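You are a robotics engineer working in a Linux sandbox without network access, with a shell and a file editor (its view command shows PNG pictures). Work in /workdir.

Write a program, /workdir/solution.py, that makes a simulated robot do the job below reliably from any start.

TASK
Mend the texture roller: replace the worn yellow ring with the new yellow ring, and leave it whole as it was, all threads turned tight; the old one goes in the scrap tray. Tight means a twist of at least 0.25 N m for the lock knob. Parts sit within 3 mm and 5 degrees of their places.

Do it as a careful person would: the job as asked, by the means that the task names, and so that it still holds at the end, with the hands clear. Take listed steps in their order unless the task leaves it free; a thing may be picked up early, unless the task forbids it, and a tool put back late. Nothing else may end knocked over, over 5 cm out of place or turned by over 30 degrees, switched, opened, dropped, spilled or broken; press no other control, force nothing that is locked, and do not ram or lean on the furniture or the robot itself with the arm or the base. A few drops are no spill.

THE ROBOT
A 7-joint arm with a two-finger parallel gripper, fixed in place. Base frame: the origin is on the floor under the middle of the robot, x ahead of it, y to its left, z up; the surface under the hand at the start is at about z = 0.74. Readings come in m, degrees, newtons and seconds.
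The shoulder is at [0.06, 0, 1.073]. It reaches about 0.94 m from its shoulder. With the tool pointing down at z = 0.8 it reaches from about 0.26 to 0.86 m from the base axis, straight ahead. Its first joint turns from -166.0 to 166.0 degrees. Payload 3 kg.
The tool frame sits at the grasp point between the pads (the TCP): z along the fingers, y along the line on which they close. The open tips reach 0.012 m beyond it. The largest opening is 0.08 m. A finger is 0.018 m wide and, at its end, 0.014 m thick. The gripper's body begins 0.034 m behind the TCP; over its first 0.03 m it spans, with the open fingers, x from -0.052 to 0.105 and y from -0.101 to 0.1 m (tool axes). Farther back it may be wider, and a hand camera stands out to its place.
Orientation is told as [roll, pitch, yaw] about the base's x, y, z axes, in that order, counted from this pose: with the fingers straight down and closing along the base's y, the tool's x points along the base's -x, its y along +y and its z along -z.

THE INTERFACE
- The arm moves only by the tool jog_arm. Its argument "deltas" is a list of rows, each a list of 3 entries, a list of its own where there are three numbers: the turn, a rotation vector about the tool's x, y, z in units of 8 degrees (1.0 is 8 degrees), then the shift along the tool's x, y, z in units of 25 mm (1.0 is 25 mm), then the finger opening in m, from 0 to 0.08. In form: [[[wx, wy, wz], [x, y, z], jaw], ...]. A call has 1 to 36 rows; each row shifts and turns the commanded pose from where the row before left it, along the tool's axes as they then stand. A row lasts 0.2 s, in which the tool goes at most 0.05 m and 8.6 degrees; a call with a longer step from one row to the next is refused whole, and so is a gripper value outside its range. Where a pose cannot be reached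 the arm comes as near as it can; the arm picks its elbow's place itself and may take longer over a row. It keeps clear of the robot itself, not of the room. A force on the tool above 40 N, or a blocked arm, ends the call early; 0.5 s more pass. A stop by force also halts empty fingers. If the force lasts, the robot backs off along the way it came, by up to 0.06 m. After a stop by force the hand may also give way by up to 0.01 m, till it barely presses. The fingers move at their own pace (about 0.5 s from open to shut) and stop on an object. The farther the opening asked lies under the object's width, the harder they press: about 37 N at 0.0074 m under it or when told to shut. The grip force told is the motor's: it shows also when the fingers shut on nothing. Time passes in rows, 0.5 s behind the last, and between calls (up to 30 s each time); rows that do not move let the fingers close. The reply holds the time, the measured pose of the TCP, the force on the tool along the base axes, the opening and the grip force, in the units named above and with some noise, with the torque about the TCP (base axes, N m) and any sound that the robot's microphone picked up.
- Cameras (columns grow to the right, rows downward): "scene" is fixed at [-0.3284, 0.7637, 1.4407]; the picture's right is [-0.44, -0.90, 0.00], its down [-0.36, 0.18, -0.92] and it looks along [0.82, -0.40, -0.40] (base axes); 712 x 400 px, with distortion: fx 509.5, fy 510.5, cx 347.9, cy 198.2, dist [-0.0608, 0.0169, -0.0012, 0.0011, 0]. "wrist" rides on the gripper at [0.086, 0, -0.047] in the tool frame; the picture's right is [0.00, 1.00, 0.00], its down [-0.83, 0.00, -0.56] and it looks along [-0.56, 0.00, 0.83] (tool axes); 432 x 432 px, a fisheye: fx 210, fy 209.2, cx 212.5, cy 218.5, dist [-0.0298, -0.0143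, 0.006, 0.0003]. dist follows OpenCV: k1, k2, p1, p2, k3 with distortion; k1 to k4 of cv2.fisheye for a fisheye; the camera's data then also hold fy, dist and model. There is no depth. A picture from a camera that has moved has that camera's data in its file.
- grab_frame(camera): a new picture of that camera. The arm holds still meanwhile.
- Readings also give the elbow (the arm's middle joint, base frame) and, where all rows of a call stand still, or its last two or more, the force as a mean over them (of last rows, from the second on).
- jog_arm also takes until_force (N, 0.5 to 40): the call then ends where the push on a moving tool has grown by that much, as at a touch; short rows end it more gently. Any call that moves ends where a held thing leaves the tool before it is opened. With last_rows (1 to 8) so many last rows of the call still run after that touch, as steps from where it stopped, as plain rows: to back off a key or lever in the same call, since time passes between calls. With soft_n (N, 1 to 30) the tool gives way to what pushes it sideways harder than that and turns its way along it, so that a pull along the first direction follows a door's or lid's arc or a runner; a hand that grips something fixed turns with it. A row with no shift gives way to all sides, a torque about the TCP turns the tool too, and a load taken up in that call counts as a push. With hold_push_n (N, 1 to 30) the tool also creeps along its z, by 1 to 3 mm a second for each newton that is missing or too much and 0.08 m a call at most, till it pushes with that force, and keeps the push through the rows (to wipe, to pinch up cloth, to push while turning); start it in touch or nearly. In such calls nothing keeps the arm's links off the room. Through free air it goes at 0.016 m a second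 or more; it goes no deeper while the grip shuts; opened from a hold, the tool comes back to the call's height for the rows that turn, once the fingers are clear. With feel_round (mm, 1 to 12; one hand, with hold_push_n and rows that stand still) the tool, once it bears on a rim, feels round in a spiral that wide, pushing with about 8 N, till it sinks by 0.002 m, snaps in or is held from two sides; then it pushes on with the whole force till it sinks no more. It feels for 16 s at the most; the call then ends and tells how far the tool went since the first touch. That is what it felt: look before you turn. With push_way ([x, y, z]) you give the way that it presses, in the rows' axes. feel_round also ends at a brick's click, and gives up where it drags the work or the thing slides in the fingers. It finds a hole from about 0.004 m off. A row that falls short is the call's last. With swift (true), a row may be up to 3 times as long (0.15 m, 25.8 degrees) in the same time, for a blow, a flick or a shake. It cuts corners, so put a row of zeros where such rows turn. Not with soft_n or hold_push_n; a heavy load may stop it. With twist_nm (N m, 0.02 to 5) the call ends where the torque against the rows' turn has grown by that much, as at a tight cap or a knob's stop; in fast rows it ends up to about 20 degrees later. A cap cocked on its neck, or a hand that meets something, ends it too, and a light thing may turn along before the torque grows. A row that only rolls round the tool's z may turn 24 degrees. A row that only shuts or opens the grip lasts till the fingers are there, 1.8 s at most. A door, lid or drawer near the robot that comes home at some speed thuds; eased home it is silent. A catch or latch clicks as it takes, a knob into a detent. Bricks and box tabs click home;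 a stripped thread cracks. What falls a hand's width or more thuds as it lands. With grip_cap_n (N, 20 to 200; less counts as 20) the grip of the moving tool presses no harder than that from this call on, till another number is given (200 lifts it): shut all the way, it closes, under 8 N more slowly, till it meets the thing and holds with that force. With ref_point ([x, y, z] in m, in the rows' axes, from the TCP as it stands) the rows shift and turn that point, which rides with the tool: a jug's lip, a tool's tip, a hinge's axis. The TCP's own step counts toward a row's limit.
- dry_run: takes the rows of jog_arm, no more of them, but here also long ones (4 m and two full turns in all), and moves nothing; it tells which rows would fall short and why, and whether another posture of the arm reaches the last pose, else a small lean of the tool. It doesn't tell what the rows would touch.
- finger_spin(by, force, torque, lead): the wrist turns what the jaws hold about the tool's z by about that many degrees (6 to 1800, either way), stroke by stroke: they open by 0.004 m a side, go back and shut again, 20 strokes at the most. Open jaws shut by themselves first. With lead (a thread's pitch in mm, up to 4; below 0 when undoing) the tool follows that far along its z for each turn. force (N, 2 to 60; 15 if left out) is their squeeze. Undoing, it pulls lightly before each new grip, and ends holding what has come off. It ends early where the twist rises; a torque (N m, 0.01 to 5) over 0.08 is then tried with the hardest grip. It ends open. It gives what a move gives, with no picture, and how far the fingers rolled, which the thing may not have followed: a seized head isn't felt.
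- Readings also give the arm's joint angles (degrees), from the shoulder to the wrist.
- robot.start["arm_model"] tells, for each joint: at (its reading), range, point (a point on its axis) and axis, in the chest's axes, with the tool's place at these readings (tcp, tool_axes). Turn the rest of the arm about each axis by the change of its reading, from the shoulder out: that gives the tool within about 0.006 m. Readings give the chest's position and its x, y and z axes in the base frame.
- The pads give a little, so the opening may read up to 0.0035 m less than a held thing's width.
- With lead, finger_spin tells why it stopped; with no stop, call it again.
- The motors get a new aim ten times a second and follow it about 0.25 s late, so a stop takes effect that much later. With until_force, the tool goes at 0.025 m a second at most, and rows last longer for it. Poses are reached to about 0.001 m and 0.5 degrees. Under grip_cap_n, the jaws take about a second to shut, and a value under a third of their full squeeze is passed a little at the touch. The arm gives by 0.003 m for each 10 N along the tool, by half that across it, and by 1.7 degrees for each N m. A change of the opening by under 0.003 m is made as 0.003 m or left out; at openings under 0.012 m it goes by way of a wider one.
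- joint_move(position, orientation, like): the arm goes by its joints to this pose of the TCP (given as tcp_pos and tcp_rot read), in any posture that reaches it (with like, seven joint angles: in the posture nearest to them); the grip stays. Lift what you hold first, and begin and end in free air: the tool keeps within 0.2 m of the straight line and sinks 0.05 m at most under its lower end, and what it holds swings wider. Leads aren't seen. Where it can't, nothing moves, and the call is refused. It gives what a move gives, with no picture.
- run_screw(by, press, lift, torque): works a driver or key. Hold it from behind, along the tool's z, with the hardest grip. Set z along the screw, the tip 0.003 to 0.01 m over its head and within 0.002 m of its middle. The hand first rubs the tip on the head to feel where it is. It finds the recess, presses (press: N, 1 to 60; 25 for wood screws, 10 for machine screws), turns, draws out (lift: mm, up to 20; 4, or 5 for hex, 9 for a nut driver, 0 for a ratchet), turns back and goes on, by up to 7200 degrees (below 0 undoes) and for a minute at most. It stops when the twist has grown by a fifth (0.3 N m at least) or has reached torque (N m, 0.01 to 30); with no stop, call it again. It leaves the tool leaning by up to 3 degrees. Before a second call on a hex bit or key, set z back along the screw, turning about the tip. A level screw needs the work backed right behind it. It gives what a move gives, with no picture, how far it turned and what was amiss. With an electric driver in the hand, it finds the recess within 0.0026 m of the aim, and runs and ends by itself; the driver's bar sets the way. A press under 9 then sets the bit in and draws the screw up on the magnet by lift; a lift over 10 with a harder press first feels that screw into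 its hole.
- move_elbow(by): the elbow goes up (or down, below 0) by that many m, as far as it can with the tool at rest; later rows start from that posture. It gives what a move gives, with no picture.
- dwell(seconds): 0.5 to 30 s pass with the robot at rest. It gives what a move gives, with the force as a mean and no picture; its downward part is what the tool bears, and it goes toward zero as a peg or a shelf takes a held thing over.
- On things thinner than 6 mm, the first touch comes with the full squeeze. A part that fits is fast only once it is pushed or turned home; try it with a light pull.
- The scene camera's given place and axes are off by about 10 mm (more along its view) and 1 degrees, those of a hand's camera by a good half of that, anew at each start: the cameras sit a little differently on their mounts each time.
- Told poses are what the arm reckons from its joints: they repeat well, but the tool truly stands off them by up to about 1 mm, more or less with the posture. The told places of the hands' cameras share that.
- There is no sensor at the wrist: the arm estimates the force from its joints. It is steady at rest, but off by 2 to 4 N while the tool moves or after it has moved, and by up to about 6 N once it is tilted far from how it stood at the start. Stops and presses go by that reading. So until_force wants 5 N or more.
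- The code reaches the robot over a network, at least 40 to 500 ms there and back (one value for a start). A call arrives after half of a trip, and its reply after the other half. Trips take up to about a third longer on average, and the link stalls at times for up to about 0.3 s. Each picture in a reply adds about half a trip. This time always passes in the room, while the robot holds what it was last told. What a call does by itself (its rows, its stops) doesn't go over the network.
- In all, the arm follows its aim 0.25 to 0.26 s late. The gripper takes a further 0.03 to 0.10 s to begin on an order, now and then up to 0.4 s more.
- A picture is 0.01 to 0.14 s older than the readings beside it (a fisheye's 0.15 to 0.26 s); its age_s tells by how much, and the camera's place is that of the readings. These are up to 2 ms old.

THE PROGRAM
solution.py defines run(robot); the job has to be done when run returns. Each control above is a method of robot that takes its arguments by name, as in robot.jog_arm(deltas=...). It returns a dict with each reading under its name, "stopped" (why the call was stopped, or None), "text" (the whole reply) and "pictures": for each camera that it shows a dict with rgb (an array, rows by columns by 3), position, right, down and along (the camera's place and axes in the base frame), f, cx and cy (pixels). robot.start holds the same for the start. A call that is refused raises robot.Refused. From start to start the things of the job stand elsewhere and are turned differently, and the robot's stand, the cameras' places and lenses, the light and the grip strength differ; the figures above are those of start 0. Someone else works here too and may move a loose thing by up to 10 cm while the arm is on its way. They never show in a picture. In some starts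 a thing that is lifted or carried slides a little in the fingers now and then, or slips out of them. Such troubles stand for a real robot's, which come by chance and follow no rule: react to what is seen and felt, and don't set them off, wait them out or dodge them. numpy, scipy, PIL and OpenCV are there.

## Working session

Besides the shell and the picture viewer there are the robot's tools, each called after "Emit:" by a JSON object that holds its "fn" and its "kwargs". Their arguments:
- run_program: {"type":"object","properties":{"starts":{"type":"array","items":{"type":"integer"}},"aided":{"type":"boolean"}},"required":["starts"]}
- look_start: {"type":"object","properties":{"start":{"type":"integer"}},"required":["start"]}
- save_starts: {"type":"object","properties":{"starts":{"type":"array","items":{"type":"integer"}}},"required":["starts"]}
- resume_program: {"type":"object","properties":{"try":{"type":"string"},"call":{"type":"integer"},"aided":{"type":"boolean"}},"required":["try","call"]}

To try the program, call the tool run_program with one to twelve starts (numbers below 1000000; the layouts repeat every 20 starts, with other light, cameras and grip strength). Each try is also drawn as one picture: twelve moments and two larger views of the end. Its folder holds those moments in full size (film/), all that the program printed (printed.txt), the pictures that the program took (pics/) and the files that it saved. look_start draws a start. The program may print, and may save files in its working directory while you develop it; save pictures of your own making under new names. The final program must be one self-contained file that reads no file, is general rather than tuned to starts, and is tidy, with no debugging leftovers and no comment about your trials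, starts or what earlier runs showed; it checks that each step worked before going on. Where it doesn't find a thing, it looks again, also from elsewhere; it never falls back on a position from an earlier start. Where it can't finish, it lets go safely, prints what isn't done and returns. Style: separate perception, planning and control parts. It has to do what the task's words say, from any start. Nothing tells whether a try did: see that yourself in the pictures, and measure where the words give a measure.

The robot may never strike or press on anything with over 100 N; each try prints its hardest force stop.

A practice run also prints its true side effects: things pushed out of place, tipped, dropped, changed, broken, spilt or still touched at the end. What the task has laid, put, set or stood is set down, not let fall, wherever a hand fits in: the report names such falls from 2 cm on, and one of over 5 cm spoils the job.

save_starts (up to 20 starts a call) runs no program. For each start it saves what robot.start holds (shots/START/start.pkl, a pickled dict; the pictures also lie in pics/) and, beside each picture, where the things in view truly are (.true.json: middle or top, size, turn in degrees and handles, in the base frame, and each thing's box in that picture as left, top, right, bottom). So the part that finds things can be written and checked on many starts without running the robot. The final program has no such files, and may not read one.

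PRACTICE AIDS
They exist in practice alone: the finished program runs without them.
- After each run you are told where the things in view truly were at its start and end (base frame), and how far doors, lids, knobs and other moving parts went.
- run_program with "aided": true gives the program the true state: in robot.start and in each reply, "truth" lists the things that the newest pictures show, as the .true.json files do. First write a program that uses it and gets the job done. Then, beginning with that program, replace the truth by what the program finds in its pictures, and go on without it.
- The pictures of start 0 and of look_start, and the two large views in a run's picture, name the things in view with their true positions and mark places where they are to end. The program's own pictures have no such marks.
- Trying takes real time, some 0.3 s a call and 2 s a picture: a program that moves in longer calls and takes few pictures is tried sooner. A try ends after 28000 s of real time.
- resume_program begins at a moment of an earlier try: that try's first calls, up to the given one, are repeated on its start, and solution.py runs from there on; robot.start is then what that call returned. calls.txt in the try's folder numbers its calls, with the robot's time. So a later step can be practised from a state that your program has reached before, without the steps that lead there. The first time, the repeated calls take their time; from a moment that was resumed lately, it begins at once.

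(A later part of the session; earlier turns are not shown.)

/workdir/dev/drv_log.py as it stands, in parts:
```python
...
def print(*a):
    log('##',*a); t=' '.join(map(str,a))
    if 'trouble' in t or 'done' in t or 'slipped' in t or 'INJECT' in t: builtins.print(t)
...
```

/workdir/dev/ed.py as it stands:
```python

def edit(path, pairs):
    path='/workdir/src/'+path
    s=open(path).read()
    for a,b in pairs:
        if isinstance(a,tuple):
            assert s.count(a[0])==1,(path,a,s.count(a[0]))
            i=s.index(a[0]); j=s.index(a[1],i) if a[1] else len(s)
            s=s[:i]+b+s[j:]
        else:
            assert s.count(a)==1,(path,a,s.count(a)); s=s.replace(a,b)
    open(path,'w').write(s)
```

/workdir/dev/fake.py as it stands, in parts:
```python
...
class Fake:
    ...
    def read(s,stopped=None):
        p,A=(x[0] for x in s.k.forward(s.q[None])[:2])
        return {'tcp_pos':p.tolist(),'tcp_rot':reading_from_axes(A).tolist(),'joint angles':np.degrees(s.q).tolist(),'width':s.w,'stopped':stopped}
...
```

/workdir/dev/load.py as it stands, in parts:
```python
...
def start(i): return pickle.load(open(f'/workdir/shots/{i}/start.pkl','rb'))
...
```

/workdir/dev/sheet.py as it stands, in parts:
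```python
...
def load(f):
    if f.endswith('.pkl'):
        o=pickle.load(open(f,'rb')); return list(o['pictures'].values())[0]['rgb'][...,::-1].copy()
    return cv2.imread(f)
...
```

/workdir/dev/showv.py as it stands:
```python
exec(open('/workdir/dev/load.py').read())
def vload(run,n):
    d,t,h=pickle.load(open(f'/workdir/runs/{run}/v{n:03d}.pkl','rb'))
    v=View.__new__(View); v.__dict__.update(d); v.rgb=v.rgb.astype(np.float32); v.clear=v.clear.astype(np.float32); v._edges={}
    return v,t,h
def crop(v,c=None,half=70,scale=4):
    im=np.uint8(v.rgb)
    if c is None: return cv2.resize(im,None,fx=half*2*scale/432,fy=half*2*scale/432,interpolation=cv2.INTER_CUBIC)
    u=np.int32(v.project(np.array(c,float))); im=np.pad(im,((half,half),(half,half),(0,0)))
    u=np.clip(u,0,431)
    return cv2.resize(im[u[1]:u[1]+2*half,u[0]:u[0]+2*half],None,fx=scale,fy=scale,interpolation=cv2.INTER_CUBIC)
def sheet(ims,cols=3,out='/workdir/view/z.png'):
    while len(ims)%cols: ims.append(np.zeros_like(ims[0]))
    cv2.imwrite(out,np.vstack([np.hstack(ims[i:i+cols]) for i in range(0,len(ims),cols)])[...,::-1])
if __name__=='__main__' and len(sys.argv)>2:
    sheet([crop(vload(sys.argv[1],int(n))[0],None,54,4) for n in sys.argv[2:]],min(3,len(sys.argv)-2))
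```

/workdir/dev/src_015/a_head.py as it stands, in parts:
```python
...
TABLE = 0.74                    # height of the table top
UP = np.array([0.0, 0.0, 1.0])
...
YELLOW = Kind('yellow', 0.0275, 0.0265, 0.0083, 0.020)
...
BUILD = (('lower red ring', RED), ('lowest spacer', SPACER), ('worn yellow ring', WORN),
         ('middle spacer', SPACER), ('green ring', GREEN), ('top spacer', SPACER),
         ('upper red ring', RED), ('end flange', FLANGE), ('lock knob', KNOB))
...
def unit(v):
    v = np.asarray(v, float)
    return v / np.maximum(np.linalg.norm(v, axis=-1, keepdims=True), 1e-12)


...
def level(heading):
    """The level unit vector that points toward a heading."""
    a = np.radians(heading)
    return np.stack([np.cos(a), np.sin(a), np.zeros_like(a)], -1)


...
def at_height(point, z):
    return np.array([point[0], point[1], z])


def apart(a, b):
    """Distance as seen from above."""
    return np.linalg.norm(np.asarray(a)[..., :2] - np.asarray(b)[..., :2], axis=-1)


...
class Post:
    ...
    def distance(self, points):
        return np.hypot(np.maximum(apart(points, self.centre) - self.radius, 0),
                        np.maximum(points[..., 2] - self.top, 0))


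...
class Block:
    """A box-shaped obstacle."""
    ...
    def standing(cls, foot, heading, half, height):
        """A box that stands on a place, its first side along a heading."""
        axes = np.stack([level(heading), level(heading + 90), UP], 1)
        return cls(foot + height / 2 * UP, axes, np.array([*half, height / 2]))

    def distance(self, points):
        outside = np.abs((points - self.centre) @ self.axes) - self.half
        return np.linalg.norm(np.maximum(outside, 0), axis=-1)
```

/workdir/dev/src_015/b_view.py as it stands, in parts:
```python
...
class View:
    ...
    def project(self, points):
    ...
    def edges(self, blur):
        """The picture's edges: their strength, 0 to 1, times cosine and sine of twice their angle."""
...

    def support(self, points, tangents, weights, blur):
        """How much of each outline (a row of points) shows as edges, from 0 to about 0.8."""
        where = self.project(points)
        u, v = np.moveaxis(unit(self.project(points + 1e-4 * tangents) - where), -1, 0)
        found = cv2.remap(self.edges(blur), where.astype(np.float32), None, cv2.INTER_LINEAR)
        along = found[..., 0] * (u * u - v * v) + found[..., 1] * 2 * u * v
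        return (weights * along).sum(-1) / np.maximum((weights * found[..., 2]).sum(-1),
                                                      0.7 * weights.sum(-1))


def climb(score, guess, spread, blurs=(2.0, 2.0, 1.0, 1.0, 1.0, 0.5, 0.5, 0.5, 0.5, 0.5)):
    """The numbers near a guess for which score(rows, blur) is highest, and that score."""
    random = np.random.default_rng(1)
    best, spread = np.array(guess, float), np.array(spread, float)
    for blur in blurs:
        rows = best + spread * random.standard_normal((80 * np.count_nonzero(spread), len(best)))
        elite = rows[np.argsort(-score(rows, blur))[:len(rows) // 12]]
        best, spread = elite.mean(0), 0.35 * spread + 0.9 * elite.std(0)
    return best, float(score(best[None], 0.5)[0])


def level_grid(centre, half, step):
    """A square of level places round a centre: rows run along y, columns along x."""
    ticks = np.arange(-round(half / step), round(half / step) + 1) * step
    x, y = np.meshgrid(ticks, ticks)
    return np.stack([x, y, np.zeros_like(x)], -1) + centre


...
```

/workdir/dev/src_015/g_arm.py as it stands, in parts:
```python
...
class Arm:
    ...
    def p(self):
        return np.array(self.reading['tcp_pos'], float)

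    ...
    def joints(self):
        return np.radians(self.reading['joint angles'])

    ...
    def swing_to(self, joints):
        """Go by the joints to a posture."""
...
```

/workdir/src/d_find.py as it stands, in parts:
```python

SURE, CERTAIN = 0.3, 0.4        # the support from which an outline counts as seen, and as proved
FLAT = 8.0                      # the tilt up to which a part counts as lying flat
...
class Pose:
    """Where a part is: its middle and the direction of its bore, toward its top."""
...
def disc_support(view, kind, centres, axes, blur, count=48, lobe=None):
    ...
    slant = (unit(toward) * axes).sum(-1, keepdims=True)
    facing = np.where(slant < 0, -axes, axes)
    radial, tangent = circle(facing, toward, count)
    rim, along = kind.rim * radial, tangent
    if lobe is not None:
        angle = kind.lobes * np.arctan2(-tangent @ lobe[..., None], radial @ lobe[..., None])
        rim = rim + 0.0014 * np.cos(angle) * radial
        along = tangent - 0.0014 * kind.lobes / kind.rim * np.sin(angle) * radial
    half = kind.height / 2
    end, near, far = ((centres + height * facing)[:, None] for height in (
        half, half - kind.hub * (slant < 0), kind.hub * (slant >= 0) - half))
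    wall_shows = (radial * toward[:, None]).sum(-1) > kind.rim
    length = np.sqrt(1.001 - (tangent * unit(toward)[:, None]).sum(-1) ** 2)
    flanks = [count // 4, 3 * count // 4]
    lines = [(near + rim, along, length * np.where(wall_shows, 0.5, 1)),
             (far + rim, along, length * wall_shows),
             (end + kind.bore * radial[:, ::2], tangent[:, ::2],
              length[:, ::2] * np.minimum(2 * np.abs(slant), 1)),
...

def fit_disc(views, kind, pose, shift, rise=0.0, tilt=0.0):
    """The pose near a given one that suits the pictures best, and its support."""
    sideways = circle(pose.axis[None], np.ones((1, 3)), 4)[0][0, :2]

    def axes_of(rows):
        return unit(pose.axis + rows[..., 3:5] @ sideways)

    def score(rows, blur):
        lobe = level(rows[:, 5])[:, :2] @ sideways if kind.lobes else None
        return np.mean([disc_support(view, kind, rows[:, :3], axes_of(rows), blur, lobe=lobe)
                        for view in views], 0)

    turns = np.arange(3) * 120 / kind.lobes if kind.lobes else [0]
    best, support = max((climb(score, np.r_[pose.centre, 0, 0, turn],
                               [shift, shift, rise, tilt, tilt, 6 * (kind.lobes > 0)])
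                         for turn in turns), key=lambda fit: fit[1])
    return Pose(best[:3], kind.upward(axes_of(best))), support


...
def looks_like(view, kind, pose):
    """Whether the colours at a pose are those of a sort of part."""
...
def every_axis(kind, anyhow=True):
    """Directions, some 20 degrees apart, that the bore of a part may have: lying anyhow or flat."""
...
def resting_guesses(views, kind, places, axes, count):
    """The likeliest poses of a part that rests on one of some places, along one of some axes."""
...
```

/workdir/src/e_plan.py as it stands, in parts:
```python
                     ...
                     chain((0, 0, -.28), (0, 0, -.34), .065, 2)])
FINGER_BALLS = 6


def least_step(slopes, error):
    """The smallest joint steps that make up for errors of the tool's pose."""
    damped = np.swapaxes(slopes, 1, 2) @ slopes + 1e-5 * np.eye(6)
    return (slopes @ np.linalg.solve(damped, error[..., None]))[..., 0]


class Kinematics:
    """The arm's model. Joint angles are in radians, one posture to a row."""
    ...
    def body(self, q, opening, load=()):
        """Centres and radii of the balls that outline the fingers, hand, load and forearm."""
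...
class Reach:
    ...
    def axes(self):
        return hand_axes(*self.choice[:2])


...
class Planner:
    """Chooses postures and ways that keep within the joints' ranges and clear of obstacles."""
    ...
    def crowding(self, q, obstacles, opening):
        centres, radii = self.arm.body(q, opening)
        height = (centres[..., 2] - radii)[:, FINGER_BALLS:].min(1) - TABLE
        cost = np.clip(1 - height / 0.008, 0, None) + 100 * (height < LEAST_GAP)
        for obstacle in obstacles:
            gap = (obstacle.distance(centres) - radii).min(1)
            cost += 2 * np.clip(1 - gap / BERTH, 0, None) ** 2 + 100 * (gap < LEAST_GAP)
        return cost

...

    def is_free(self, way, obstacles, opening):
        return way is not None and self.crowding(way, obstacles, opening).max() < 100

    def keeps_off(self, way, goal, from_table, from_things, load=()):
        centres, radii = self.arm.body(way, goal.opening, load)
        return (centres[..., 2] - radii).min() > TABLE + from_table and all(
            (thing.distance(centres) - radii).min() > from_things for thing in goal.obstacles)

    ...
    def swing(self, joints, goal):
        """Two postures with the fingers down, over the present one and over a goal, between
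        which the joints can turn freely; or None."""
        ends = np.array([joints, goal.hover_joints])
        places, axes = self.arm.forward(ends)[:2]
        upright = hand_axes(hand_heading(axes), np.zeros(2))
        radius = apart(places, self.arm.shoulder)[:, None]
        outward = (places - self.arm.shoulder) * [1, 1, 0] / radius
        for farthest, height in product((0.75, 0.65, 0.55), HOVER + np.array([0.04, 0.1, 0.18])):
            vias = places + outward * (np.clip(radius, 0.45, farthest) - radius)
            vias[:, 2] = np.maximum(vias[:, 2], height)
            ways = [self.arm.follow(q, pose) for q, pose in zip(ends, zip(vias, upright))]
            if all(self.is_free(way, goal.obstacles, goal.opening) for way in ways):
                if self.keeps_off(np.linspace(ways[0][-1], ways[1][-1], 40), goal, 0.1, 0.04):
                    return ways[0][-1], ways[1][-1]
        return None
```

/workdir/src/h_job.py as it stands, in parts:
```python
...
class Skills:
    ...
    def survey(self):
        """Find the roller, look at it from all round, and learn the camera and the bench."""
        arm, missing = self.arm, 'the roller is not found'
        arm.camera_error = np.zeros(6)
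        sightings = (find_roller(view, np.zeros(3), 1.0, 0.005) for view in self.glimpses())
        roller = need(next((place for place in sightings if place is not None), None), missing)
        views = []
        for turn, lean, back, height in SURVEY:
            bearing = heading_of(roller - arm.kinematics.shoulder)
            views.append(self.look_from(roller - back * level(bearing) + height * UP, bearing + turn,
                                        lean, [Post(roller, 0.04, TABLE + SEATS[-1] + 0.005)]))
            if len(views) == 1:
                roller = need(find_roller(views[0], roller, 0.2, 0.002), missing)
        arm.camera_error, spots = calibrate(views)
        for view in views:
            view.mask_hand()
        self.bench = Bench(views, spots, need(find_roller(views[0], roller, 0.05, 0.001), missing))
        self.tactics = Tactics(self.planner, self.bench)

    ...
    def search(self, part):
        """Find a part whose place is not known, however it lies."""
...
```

```bash
cd /workdir && cat > /tmp/e.py <<'EOF'
exec(open('/workdir/dev/ed.py').read())
edit('e_plan.py',[
("FINGER_BALLS = 6\n","""FINGER_BALLS = 6

# The mast on the robot's stand, with the room behind it; and the postures that take a hand
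# from behind the robot over the shoulder to the front.
MAST = Block.standing(np.array([-0.65, 0.165, 0.0]), 0.0, (0.5, 0.02), 2.0)
OVER_THE_SHOULDER = np.radians([(140, -75, 0, 115, 0, 140, 70), (20, -75, 0, 115, 0, 140, 20),
                                (20, -20, 0, 125, 0, 75, 20)])
"""),
("        for obstacle in obstacles:\n            gap","        for obstacle in [MAST, *obstacles]:\n            gap"),
("""                if self.keeps_off(np.linspace(ways[0][-1], ways[1][-1], 40), goal, 0.1, 0.04):
""","""                way = np.linspace(ways[0][-1], ways[1][-1], 40)
                if self.is_free(way, [], goal.opening) and self.keeps_off(way, goal, 0.1, 0.04):
"""),
("    def is_free(self, way, obstacles, opening):",'''    def clear_of_mast(self, joints):
        """Postures that bring an arm which is close to the mast, or behind it, well before it."""
        centres, radii = self.arm.body(joints[None], 0.08)
        gaps, base = MAST.distance(centres), np.radians(np.eye(7)[0])
        if gaps.min() < 0.005:
            return [np.minimum(joints + 65 * base, self.arm.limits[:, 1]), *OVER_THE_SHOULDER]
        return [joints - 25 * base] if (gaps - radii).min() < 0.02 else []

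    def is_free(self, way, obstacles, opening):'''),
])
edit('h_job.py',[
("        arm.camera_error = np.zeros(6)\n","""        arm.camera_error = np.zeros(6)
        for posture in self.planner.clear_of_mast(arm.joints):
            arm.swing_to(posture)
"""),
])
EOF
python3 /tmp/e.py; cat > /tmp/m.py <<'EOF'
exec(open('/workdir/dev/load.py').read())
import os
for d in sorted(os.listdir('/workdir/shots'),key=int):
    s=start(int(d)); pl=Planner(Kinematics(s)); q=np.radians(s['joint angles']); w=pl.clear_of_mast(q)
    c,r=pl.arm.body(q[None],0.08)
    if w:
        way=np.vstack([np.linspace(a,b,30) for a,b in zip([q]+w,w)]); c2,r=pl.arm.body(way,0.08)
        print(d,len(w),'%.3f'%MAST.distance(c).min(),'after %.3f'%(MAST.distance(c2[-1])-r).min(),'later %.3f'%(apart(c2[25:],[-0.17,0.165])-r).min())
EOF
python3 /tmp/m.py; grep -v "^[0-9]* jog\|looks_down" runs/016_start203/log.txt | sed -n '/INJECT/,$p' | cut -c1-200 | head -40
```

```text
2 1 0.037 after 0.095 later 0.106
11 1 0.033 after 0.108 later 0.120
13 1 0.038 after 0.109 later 0.120
210 1 0.058 after 0.121 later 0.132
213 1 0.041 after 0.095 later 0.104
214 4 0.000 after 0.211 later 0.109
221 1 0.032 after 0.110 later 0.121
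225 1 0.046 after 0.108 later 0.124
230 1 0.056 after 0.080 later 0.101
233 4 0.000 after 0.211 later 0.109
234 4 0.000 after 0.211 later 0.109
274 4 0.000 after 0.211 later 0.109
## INJECT route lock knob at [ 0.132 -0.096  0.123] tilt 0
##   the lock knob has slipped out of the fingers
-- call 32
## look for the lock knob
36 PICTURE [   6.    5.   43.  130.  -55.   23. -107.]
     spot_part lock knob: ['[0.4352 0.4557 0.75  ] tilt 0 lock knob err [0.2 0.7 0. ] tilt 180', '[0.4347 0.4556 0.75  ] tilt 180 lock knob err [-0.3  0.6  0. ] tilt 180'] (7s)
39 PICTURE [ 19.  21.  41. 138. -93.  39. -49.]
43 PICTURE [ 12.  25.  36. 132. -98.  34. -56.]
46 joint_ 0  t271 [0.5211, 0.4908, 0.9799] [-0.1, 0.1, -7.8] F [-1.5, -2.8, 0.1] w 0.0796   [42. 27.  5. 95. -3. 59. 56.]
49 PICTURE [33. 54. 10. 70. 18. 81. 42.]
     fit_disc pin_down black 0.43 moved [-0.8  0.  -5.5] tilt 3.0 lock knob err [-0.6  0.8 -5.5] tilt 180 (3s)
     fit_disc pin_down black 0.49 moved [-0.7 -0.1  0.4] tilt 179.4 lock knob err [-0.5  0.7  0.4] tilt 180 (2s)
     fit_disc pin_down black 0.43 moved [-0.8  0.  -5.5] tilt 3.0 lock knob err [-0.6  0.8 -5.5] tilt 180 (2s)
     fit_disc pin_down black 0.43 moved [-0.8  3.  -8.5] tilt 2.7 lock knob err [-0.5  0.8 -5.4] tilt 180 (2s)
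     fit_disc pin_down black 0.43 moved [ 2.3  0.  -8.6] tilt 2.9 lock knob err [-0.5  0.7 -5.6] tilt 180 (2s)
     fit_disc pin_down black 0.43 moved [-0.1  0.1 -5.9] tilt 3.4 lock knob err [-0.6  0.8 -5.5] tilt 180 (2s)
     pin_down lock knob True [0.4345 0.4557 0.75  ] tilt 180 lock knob err [-0.5  0.7  0. ] tilt 180 (15s)
-- call 49
## lay the lock knob straight
     plan first [-192.908   50.       0.   ] cost 15.40 [0.437 0.455 0.759] [33. 54.  8. 87. 32. 76. 34.]
53 PICTURE [28. 48. 13. 90. 29. 78. 38.]
     plan spots [211.849   0.      0.533] cost 0.58 [0.533 0.554 0.756] [47. 57.  3. 78. -4. 45. 20.]
     plan bring [271.849 -30.   ] cost 2.13 [0.533 0.546 0.766] [ 42.  51.   8.  94.  48.  20. -90.]
     low_route [0.437 0.452 0.819] [0.505 0.518 0.819] [0.533 0.546 0.826] [0.533 0.546 0.826] 
59 PICTURE [ 19.  49.  32. 101.   2.  16. -57.]
     fit_disc look_at_hold black 0.53 moved [-0.1  0.  -0. ] tilt 99.8 lock knob err [-0.3  2.3  1.2] tilt 100 
     blend [0.3 0.1 0.5] lock knob err [-0.2  1.9  1.2] tilt 100 
-- call 62
## look for the lock knob
66 PICTURE [ 40.  27.  22.  95. -52.  60. -80.]
     spot_part lock knob: [] (5s)
     spot_part lock knob: ['[0.4913 0.7117 0.7593] tilt 71 leaflet err [ -37.7 -109.3 -113.7] tilt 0', '[0.4914 0.7112 0.7604] tilt 71 leaflet err [ -37.6 -109.8 -112.6] tilt 0', '[0.2324 0.2312 0.761
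69 PICTURE [ 45.  51.  18.  84. -69.  36. -89.]
72 joint_ 0  t358 [0.4354, 0.6497, 0.9805] [0.0, -0.1, -162.7] F [-0.4, -1.6, -0.3] w 0.08   [  60.   43.    0.   69.    0.   69. -137.]
75 PICTURE [  75.   58.  -18.   73.  -24.   29. -110.]
79 PICTURE [ 82.  64. -19.  60. -22.  48. -94.]
     fit_disc pin_down black 0.25 moved [ -2.4   8.  -12.9] tilt 80.7 leaflet err [ -40.1 -101.3 -126.6] tilt 0 (3s)
     fit_disc pin_down black 0.27 moved [ 0.8 -0.4  0.8] tilt 91.1 leaflet err [ -18.9  -91.7 -112.2] tilt 0 (2s)
     fit_disc pin_down black 0.24 moved [-3.6  2.2 -9.9] tilt 80.3 lock knob err [-20.4 153.9  -9.9] tilt 90 (2s)
     fit_disc pin_down black 0.16 moved [-0.3  6.8 -4.7] tilt 100.9 lock knob err [-17.  158.5  -2.4] tilt 90 (2s)
```

```bash
cd /workdir && for s in 211 217 207 219 206; do echo == $s; grep "fit_disc pin_down\|fit_disc <listcomp>\|fit_disc confirm\|pin_down lock\|trouble" runs/016_start$s/log.txt | grep "lock knob" | awk '!seen[substr($0,1,60)]++' | cut -c1-150 | tail -n 200 | sed -n '1,200p' | awk 'NR%3==0' | head -12; done; python3 - <<'EOF'
import pickle,glob
for s in (203,211,217,207,219,206,208):
    f=sorted(glob.glob(f'/workdir/runs/016_start{s}/v*.pkl'))
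    for g in f[::-1]:
        t=[x for x in pickle.load(open(g,'rb'))[1] if x['name'] in('lock knob' if s!=208 else 'new yellow ring',)]
        if t: print(s,g[-8:],{k:v for k,v in t[0].items() if k not in('box',)}); break
EOF
```

```text
== 211
     fit_disc pin_down black 0.46 moved [-0.6 -3.1 -9.1] tilt 1.6 lock knob err [-1.5 -0.9 -6. ] tilt 180 (3s)
     pin_down lock knob True [0.3965 0.7101 0.75  ] tilt 180 lock knob err [-1.5 -0.9  0. ] tilt 180 (16s)
     pin_down lock knob False None (7s)
     fit_disc pin_down black 0.29 moved [-0.9  1.   0.2] tilt 88.5 lock knob err [ 5.3 -0.   0.2] tilt 90 (2s)
     fit_disc pin_down black 0.29 moved [ 6.   0.2 -0.2] tilt 88.7 lock knob err [ 5.2 -0.  -0.3] tilt 90 (2s)
     pin_down lock knob False None (21s)
     fit_disc pin_down black 0.18 moved [-0.5 -0.7  9.1] tilt 95.3 lock knob err [ -50.8 -249.5    9.1] tilt 90 (3s)
     fit_disc pin_down black 0.18 moved [15.8  2.  -1.8] tilt 95.6 lock knob err [ -61.8 -249.8   10.4] tilt 90 (3s)
     fit_disc pin_down black 0.39 moved [ 1.3  0.2 -0.5] tilt 91.2 lock knob err [-0.1 -0.9 -0.5] tilt 90 (3s)
     fit_disc pin_down black 0.22 moved [ 3.   2.4 -0.7] tilt 106.2 lock knob err [-4.4 -1.6  1.6] tilt 90 (3s)
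     fit_disc pin_down black 0.22 moved [ 0.9  1.5 10.6] tilt 100.9 lock knob err [   8.4 -249.5   10.6] tilt 90 (3s)
     fit_disc pin_down black 0.15 moved [-0.7 -0.2 -9.4] tilt 97.4 lock knob err [  12.8 -269.2   -7.1] tilt 90 (3s)
== 217
     fit_disc pin_down black 0.47 moved [-2.5  0.9 -0. ] tilt 157.8 lock knob err [-0.2  0.5 -0.1] tilt 159 (2s)
     fit_disc pin_down black 0.38 moved [-0.1  2.2 -5.9] tilt 22.2 lock knob err [-0.3  2.7 -6.1] tilt 159 (2s)
     fit_disc confirm black 0.22 moved [0.1 0.5 0. ] tilt 22.2 lock knob err [ 0.9  1.6 -0.2] tilt 159 
     fit_disc pin_down black 0.43 moved [ 3.  -0.  -8.8] tilt 1.5 lock knob err [ 0.4 -1.  -5.7] tilt 180 (2s)
     pin_down lock knob True [0.3934 0.563  0.75  ] tilt 180 lock knob err [ 0.4 -1.   0. ] tilt 180 (15s)
     pin_down lock knob False None (6s)
     pin_down lock knob False None (8s)
     fit_disc pin_down black 0.10 moved [ 13.5 -15.1   6.7] tilt 70.2 lock knob err [ -90.2 -198.1    6.2] tilt 90 (4s)
     fit_disc pin_down black 0.16 moved [ 3.1 -1.2  7.3] tilt 96.1 lock knob err [-118.6 -205.2    7.3] tilt 90 (3s)
     pin_down lock knob False None (20s)
     fit_disc pin_down black 0.33 moved [2.9 0.7 0.1] tilt 91.9 lock knob err [0.7 1.1 0.1] tilt 90 (3s)
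     fit_disc pin_down black 0.15 moved [ 0.1 -0.9  1.1] tilt 160.7 lock knob err [-2.1  2.4 -2. ] tilt 90 (3s)
== 207
     pin_down lock knob False None (22s)
     pin_down lock knob False None (21s)
     pin_down lock knob False None (18s)
     pin_down lock knob True [0.7517 0.1381 0.7603] tilt 86 scrap tray err [-33.3  68.1   3.3] tilt 0 (21s)
     pin_down lock knob True [0.7518 0.1378 0.7603] tilt 85 scrap tray err [-33.2  67.8   3.3] tilt 0 (17s)
     fit_disc pin_down black 0.15 moved [ 2.6  3.6 -8.6] tilt 71.2 lock knob err [-325.   -92.8   -7.6] tilt 90 (3s)
     fit_disc pin_down black 0.14 moved [  0.5  11.2 -11.2] tilt 85.1 lock knob err [-336.1  -94.1  -10.2] tilt 90 (3s)
     pin_down lock knob True [1.0254 0.0099 0.7592] tilt 59 leaflet err [-114.6  143.9 -113.8] tilt 0 (19s)
== 219
     pin_down lock knob False None (21s)
##   trouble: the fingers did not close on the lock knob
     pin_down lock knob False None (19s)
     fit_disc pin_down black 0.23 moved [ -3.6  -2.2 -12.9] tilt 71.1 lock knob err [-205.5  -35.8  -11.9] tilt 90 (3s)
     fit_disc pin_down black 0.11 moved [  1.4  -2.1 -13.5] tilt 76.1 lock knob err [-223.1  -49.4  -16.4] tilt 90 (3s)
     fit_disc pin_down black 0.23 moved [-1.5 -0.3 -1.1] tilt 105.5 lock knob err [-7.3  7.7  2.2] tilt 90 (3s)
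     fit_disc pin_down black 0.17 moved [-3.5  0.4 -4.3] tilt 33.5 lock knob err [ -3.3   2.3 -13.3] tilt 90 (3s)
     fit_disc pin_down black 0.19 moved [-1.6 -4.7 -2.7] tilt 81.5 lock knob err [-215.5  -47.8   -4.5] tilt 90 (3s)
     fit_disc pin_down black 0.19 moved [ 1.6  1.8 -4.3] tilt 81.2 lock knob err [-215.2  -47.3   -3.3] tilt 90 (3s)
     fit_disc pin_down black 0.20 moved [-5.9  0.9 -4.8] tilt 118.8 lock knob err [-6.   5.7  1.8] tilt 90 (3s)
     fit_disc pin_down black 0.27 moved [ 1.4  0.6 -2.2] tilt 107.0 lock knob err [-7.6  8.4  1.2] tilt 90 (2s)
     pin_down lock knob False None (18s)
== 206
     fit_disc pin_down black 0.44 moved [-2.6  6.3 12.2] tilt 5.2 lock knob err [ 1.  -0.6  1.2] tilt 0 (3s)
     fit_disc pin_down black 0.30 moved [ 0.2 -0.2  4. ] tilt 174.7 lock knob err [ 0.8 -0.1  4.8] tilt 0 (3s)
     fit_disc confirm black 0.34 moved [-0.8 -0.2  0. ] tilt 0.0 lock knob err [-0.8  0.4  0. ] tilt 0 
     fit_disc pin_down black 0.51 moved [-0.1 -0.4  0.6] tilt 179.7 lock knob err [-0.4  0.2  0.6] tilt 180 (3s)
     fit_disc pin_down black 0.41 moved [-0.1 -0.  -5.9] tilt 1.2 lock knob err [-0.5  0.2 -5.3] tilt 180 (3s)
     fit_disc pin_down black 0.22 moved [-1.7  9.6 -3. ] tilt 92.3 lock knob err [-205.5  118.1   -2. ] tilt 90 (2s)
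     fit_disc pin_down black 0.21 moved [6.  0.9 0. ] tilt 87.2 lock knob err [-199.5  119.    -2. ] tilt 90 (3s)
     fit_disc pin_down black 0.35 moved [-0.8 -0.9 -4.2] tilt 89.6 lock knob err [ 0.8 -0.4  1.2] tilt 90 (3s)
     fit_disc pin_down black 0.37 moved [-0.   1.6 -2.7] tilt 94.5 lock knob err [7.6 2.2 0.6] tilt 90 (3s)
     pin_down lock knob False None (21s)
     fit_disc pin_down black 0.22 moved [10.9  8.3  1.1] tilt 52.6 lock knob err [-183.6  244.9    2.1] tilt 90 (3s)
     fit_disc pin_down black 0.25 moved [-5.  -0.5  9.2] tilt 122.9 lock knob err [-188.3  214.9   10.9] tilt 90 (3s)
203 v147.pkl {'name': 'lock knob', 'centre': [0.529, 0.551, 0.76], 'size': [0.04, 0.04, 0.02], 'yaw': 2.0, 'tilt': 90, 'foot_top_z': [0.74, 0.781]}
211 v695.pkl {'name': 'lock knob', 'centre': [0.467, 0.667, 0.76], 'size': [0.04, 0.04, 0.02], 'yaw': 91.0, 'tilt': 90, 'foot_top_z': [0.732, 0.788]}
217 v627.pkl {'name': 'lock knob', 'centre': [0.432, 0.542, 0.76], 'size': [0.04, 0.04, 0.02], 'yaw': 19.0, 'tilt': 90, 'foot_top_z': [0.732, 0.789]}
207 v845.pkl {'name': 'lock knob', 'centre': [0.73, -0.38, 0.759], 'size': [0.04, 0.04, 0.02], 'yaw': 9.0, 'tilt': 90, 'foot_top_z': [0.735, 0.784]}
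219 v611.pkl {'name': 'lock knob', 'centre': [0.578, 0.206, 0.759], 'size': [0.04, 0.04, 0.02], 'yaw': 40.0, 'tilt': 90, 'foot_top_z': [0.735, 0.784]}
206 v736.pkl {'name': 'lock knob', 'centre': [0.417, -0.319, 0.759], 'size': [0.04, 0.04, 0.02], 'yaw': 111.0, 'tilt': 90, 'foot_top_z': [0.735, 0.784]}
208 v222.pkl {'name': 'new yellow ring', 'centre': [0.601, 0.561, 0.768], 'size': [0.055, 0.055, 0.02], 'yaw': -150.0, 'tilt': 90, 'foot_top_z': [0.729, 0.807]}
```

```bash
cd /workdir && cat > dev/pins.py <<'EOF'
"""collect every pin_down episode of some runs: its three views, the part, the truth"""
import re,glob,os
__name__='x'; exec(open('/workdir/dev/showv.py').read())
KIND={n:k for n,k in BUILD}; KIND['new yellow ring']=YELLOW
TRUE={'lock knob':'lock knob','end flange':'end flange','worn yellow ring':'worn yellow ring','new yellow ring':'new yellow ring','green ring':'green ring'}
def episodes(pattern):
    out=[]
    for f in sorted(glob.glob(f'/workdir/runs/{pattern}/log.txt')):
        run=f.split('/')[3]; pics=[]; last=None
        for l in open(f):
            m=re.match(r'(\d+) PICTURE',l)
            if m: pics.append(int(m.group(1)))
            if 'spot_part' in l or l.startswith('##'): pics=[]
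            m=re.match(r'\s+pin_down (.*?) (True|False)',l)
            if m: out.append((run,m.group(1),pics,m.group(2),l.strip())); pics=[]
    return out
def middle(V): return at_height(np.mean([v.origin for v in V],0),TABLE)
EOF
cat > /tmp/m.py <<'EOF'
exec(open('/workdir/dev/pins.py').read())
E=episodes('016*'); print(len(E)); ims=[]; seen=set()
for run,name,pics,ok,l in E:
    if name!='lock knob' or len(pics)<2: continue
    V=[vload(run,n) for n in pics]; T=[t for t in V[0][1] if t['name']==name]
    true=T and apart(middle([v[0] for v in V]),T[0]['centre'])<0.04
    if true and T[0]['tilt']==90 and (run,1) not in seen and run[-3:] in('211','217','219'):
        seen.add((run,1)); ims+=[crop(v[0],T[0]['centre'],36,3.5) for v in V][:3]; print(run,pics,T[0]['centre'],T[0]['yaw'])
    m=re.search(r'True \[(.*?)\]',l)
    if not true and m and (run,m.group(1)[:4]) not in seen:
        seen.add((run,m.group(1)[:4])); c=np.array(m.group(1).split(),float); ims+=([crop(v[0],c,36,3.5) for v in V]*2)[:3]; print('false',run,pics,l[:70])
sheet(ims[:24],6)
EOF
python3 /tmp/m.py
```

```text
238
false 016_start203 [137, 141, 147] pin_down lock knob True [0.9188 0.7879 0.7589] tilt 149 leaflet err [ 
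false 016_start206 [484, 488, 492] pin_down lock knob True [0.561  0.1404 0.7601] tilt 89 scrap tray err 
false 016_start206 [527, 531, 535] pin_down lock knob True [0.6118 0.1384 0.7604] tilt 82 scrap tray err 
false 016_start206 [654, 658, 662] pin_down lock knob True [0.6228 0.1378 0.7604] tilt 82 scrap tray err 
false 016_start207 [272, 276, 280] pin_down lock knob True [0.7611 0.1371 0.7604] tilt 82 scrap tray err 
false 016_start207 [441, 445, 449] pin_down lock knob True [0.8207 0.1365 0.7604] tilt 81 scrap tray err 
false 016_start207 [460, 464, 468] pin_down lock knob True [0.7517 0.1381 0.7603] tilt 86 scrap tray err 
false 016_start207 [837, 841, 845] pin_down lock knob True [1.0254 0.0099 0.7592] tilt 59 leaflet err [-1
016_start211 [94, 98, 102] [0.467, 0.667, 0.76] 91.0
016_start217 [326, 330, 334] [0.432, 0.542, 0.76] 19.0
false 016_start219 [133, 137, 141] pin_down lock knob True [0.4782 0.5305 0.7603] tilt 83 scrap tray err 
016_start219 [325, 329, 333] [0.578, 0.206, 0.759] 40.0
false 016_start219 [603, 607, 611] pin_down lock knob True [0.4885 0.5389 0.7603] tilt 85 scrap tray err 
```

View /workdir/view/z.png

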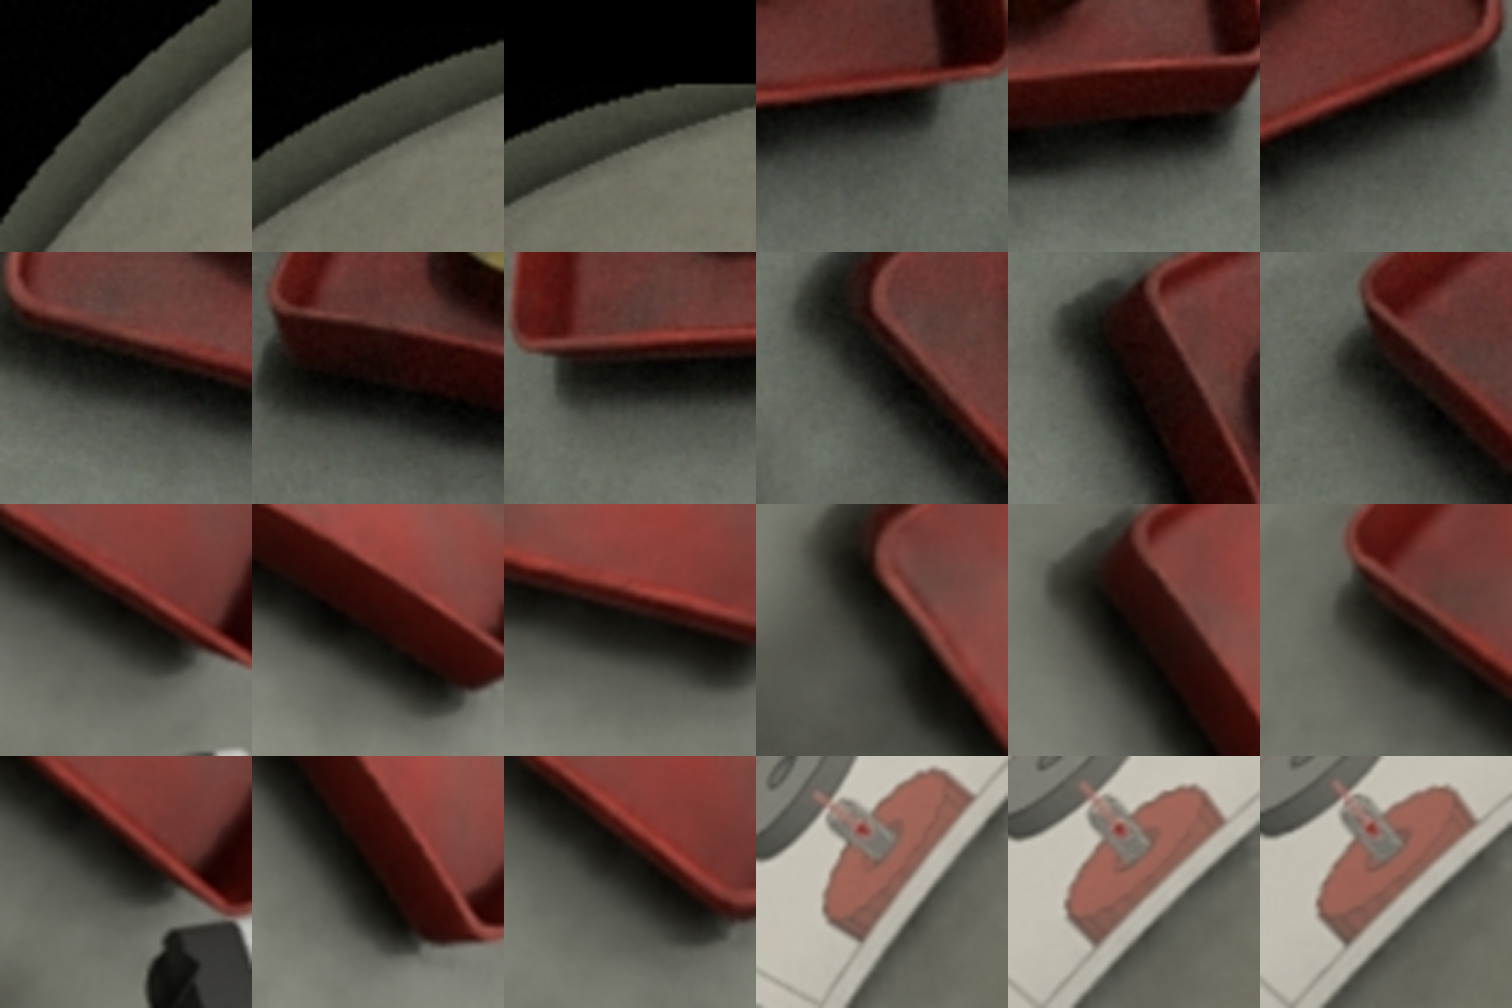

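```bash
cd /workdir && cat > /tmp/m.py <<'EOF'
exec(open('/workdir/dev/pins.py').read())
E=episodes('016*'); ims=[]; seen=set()
for run,name,pics,ok,l in E:
    if len(pics)<2: continue
    V=[vload(run,n) for n in pics]; T=[t for t in V[0][1] if t['name']==name]
    true=T and apart(middle([v[0] for v in V]),T[0]['centre'])<0.04
    if true and 10<T[0]['tilt']<170 and (run,T[0]['tilt']) not in seen:
        seen.add((run,T[0]['tilt'])); ims+=([crop(v[0],T[0]['centre'],36,3.5) for v in V]*2)[:3]; print(run,pics,T[0]['centre'],T[0]['yaw'],T[0]['tilt'],ok)
sheet(ims[:24],6)
EOF
python3 /tmp/m.py
```

```text
016_start202 [198, 202, 206] [0.295, 0.341, 0.768] 60.0 90 True
016_start206 [213, 217, 221] [0.597, -0.278, 0.757] -46.0 16 True
016_start206 [405, 409, 413] [0.417, -0.319, 0.759] 111.0 90 False
016_start208 [214, 218, 222] [0.601, 0.561, 0.768] -150.0 90 True
016_start211 [94, 98, 102] [0.467, 0.667, 0.76] 91.0 90 False
016_start212 [42, 48, 52] [0.179, -0.618, 0.757] 101.0 47 True
016_start212 [250, 254, 258] [0.16, -0.402, 0.768] 90.0 90 True
016_start217 [44, 48, 54] [0.403, 0.644, 0.757] 69.0 159 True
016_start217 [326, 330, 334] [0.432, 0.542, 0.76] 19.0 90 False
016_start219 [325, 329, 333] [0.578, 0.206, 0.759] 40.0 90 False
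```

View /workdir/view/z.png

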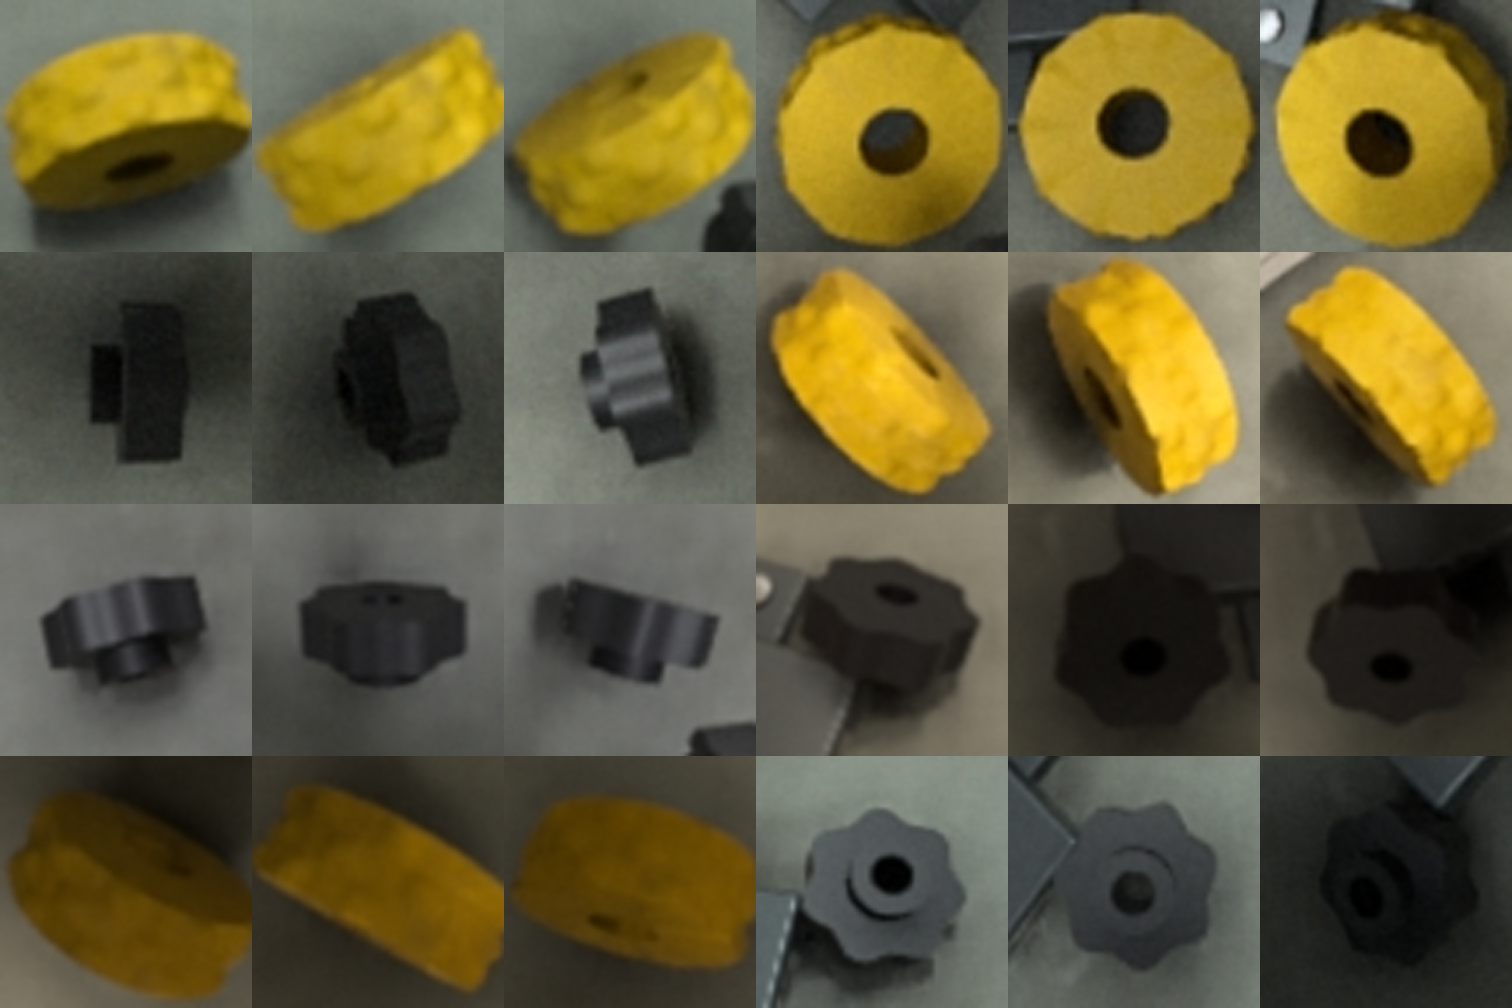

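```bash
cd /workdir && cat > dev/mkset.py <<'EOF'
"""regression set: pin_down episodes, confirm looks and looks at the hold, with truth"""
exec(open('/workdir/dev/pins.py').read())
def tname(n): return n if n in TRUE else 'white spacer' if 'spacer' in n else 'red ring'
P=[]; seen=set()
for run,name,pics,ok,l in episodes('01[4-9]*'):
    if len(pics)<2: continue
    V=[vload(run,n) for n in pics]; c=middle([v[0] for v in V]); 
    T=[t for v in V for t in v[1] if t['name']==tname(name) and apart(c,t['centre'])<0.045]
    T=sorted(T,key=lambda t:-t['centre'][2])[:1]
    key=(run,name,tuple(np.round(c[:2]/0.04)),T and (T[0]['tilt'],tuple(T[0]['centre'])) or None)
    if key in seen: continue
    seen.add(key)
    # the guess: where the three eyes are centred
    L=open(f'/workdir/runs/{run}/log.txt').read().split('\n'); i=next(k for k,x in enumerate(L) if x.startswith(f'{pics[0]} PICTURE'))
    G=next((re.findall(r"'\[(.*?)\] tilt (\d+)",x) for x in L[i::-1] if 'spot_part' in x),[])
    G=[np.array(g.split(),float) for g,_ in G]
    if G: P.append((run,name,pics,min(G,key=lambda g:apart(g,c)),T and T[0] or None))
pickle.dump(P,open('/workdir/dev/set_pins.pkl','wb')); print(len(P),sum(p[4] is not None for p in P))
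EOF
python3 dev/mkset.py; cat > /tmp/e.py <<'EOF'
exec(open('/workdir/dev/ed.py').read())
edit('b_view.py',[
(("    def support(self, points, tangents, weights, blur):","def climb("),
'''    def support(self, points, tangents, weights, blur, closed=False):
        """How much of each outline (a row of points) shows as edges, from 0 to about 0.8.

        For a closed outline, the direction in which it shows least counts half.
        """
        where = self.project(points)
        u, v = np.moveaxis(unit(self.project(points + 1e-4 * tangents) - where), -1, 0)
        found = cv2.remap(self.edges(blur), where.astype(np.float32), None, cv2.INTER_LINEAR)
        twice = np.stack([u * u - v * v, 2 * u * v, np.ones_like(u)], -1)
        along = (found[..., :2] * twice[..., :2]).sum(-1)
        sums = np.stack([along, found[..., 2], np.ones_like(u)], 1) @ (weights[..., None] * twice)
        shown, seen, whole = np.moveaxis(sums @ (level(np.arange(0, 360, 45)) + UP).T, 1, 0)
        mean = sums[:, 0, 2] / np.maximum(sums[:, 1, 2], 0.7 * sums[:, 2, 2])
        return (mean + (shown / np.maximum(seen, 0.7 * whole)).min(1)) / 2 if closed else mean


'''),
])
edit('d_find.py',[
(("    half = kind.height / 2\n    end, near, far","def fit_disc("),
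'''    half, step = kind.height / 2, np.array([-0.3, 0, 0.3])[:, None, None]
    length = np.sqrt(1.001 - (tangent * unit(toward)[:, None]).sum(-1) ** 2)
    flanks = [count // 4, 3 * count // 4]

    def drum(rim, along, radius, bottom, top):
        """Points, tangents and weights of the outline of a piece between two heights."""
        middle, rise = centres + (bottom + top) / 2 * axes, (top - bottom) * facing
        wall_shows = (radial * toward[:, None]).sum(-1) > radius
        sides = np.concatenate((middle + step * rise)[:, :, None] + rim[:, flanks], 1)
        return [(middle[:, None] + rise[:, None] / 2 + rim, along,
                 radius * length * np.where(wall_shows, 0.5, 1)),
                (middle[:, None] - rise[:, None] / 2 + rim, along, radius * length * wall_shows),
                (sides, np.stack([facing] * 6, 1),
                 np.tile(1 - slant ** 2, 6) * count * (top - bottom) / (6 * np.pi))]

    lines = drum(rim, along, kind.rim, kind.hub - half, half)
    lines.append(((centres + half * facing)[:, None] + kind.bore * radial[:, ::2], tangent[:, ::2],
                  kind.rim * length[:, ::2] * np.minimum(2 * np.abs(slant), 1)))
    if kind.hub:
        for points, tangents, weights in drum(kind.radius / 2 * radial, tangent, kind.radius / 2,
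                                              -half, kind.hub - half):
            under = (centres + (kind.hub - half) * axes)[:, None] - points
            past = (under * axes[:, None]).sum(-1) / np.maximum(slant, 0.01)
            shows = np.linalg.norm(past[..., None] * unit(toward)[:, None] - under, axis=-1)
            lines.append((points, tangents, weights * ((slant < 0) | (shows > kind.rim))))
    return view.support(*(np.concatenate(each, 1) for each in zip(*lines)), blur, closed=CLOSED)


'''),
("SURE, CERTAIN = 0.3, 0.4 ","CLOSED = True\nSURE, CERTAIN = 0.3, 0.4 "),
])
EOF
python3 /tmp/e.py; cat > dev/t_pins.py <<'EOF'
exec(open('/workdir/dev/pins.py').read())
import time
part,of=int(sys.argv[1]),int(sys.argv[2])
for run,name,pics,g,t in pickle.load(open('/workdir/dev/set_pins.pkl','rb'))[part::of]:
    if len(sys.argv)>3 and not eval(sys.argv[3]): continue
    V=[vload(run,n)[0] for n in pics]; kind=KIND[name]; t0=time.time()
    places = level_grid(at_height(g, TABLE), 0.021, 0.003).reshape(-1, 3)
    guesses = [Pose(g,UP)] + resting_guesses(V, kind, places, every_axis(kind), 4)
    fits = [fit_disc(V, kind, each, 0.003, 0.004, 0.12) for each in guesses]
    pose, s = max(fits, key=lambda fit: fit[1])
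    if kind.hub:
        fits.append(fit_disc(V, kind, Pose(pose.centre, -pose.axis), 0.002, 0.003, 0.1)); pose, s = max(fits, key=lambda fit: fit[1])
    ll=sum(looks_like(v,kind,pose) for v in V)
    print('TRUE ' if t else 'false','%.2f'%s,run[:3]+run[-4:],pics[0],kind.colour,'tilt %.0f'%pose.tilt,'looks',ll,*(('true',t['tilt'],'err',((pose.centre-t['centre'])*1e3).round(1)) if t else ()),'%.0fs'%(time.time()-t0),flush=True)
EOF
export OMP_NUM_THREADS=1 OPENBLAS_NUM_THREADS=1; (python3 dev/t_pins.py 0 2 > /tmp/p0.txt 2>&1 &) ; timeout 560 python3 dev/t_pins.py 1 2 > /tmp/p1.txt 2>&1; cat /tmp/p[01].txt | wc -l; tail -3 /tmp/p1.txt
```

```text
171 48
90
false 0.30 016t207 257 black tilt 122 looks 0 35s
false 0.14 016t207 291 black tilt 19 looks 0 35s
false 0.05 016t207 357 black tilt 131 looks 2 15s
```

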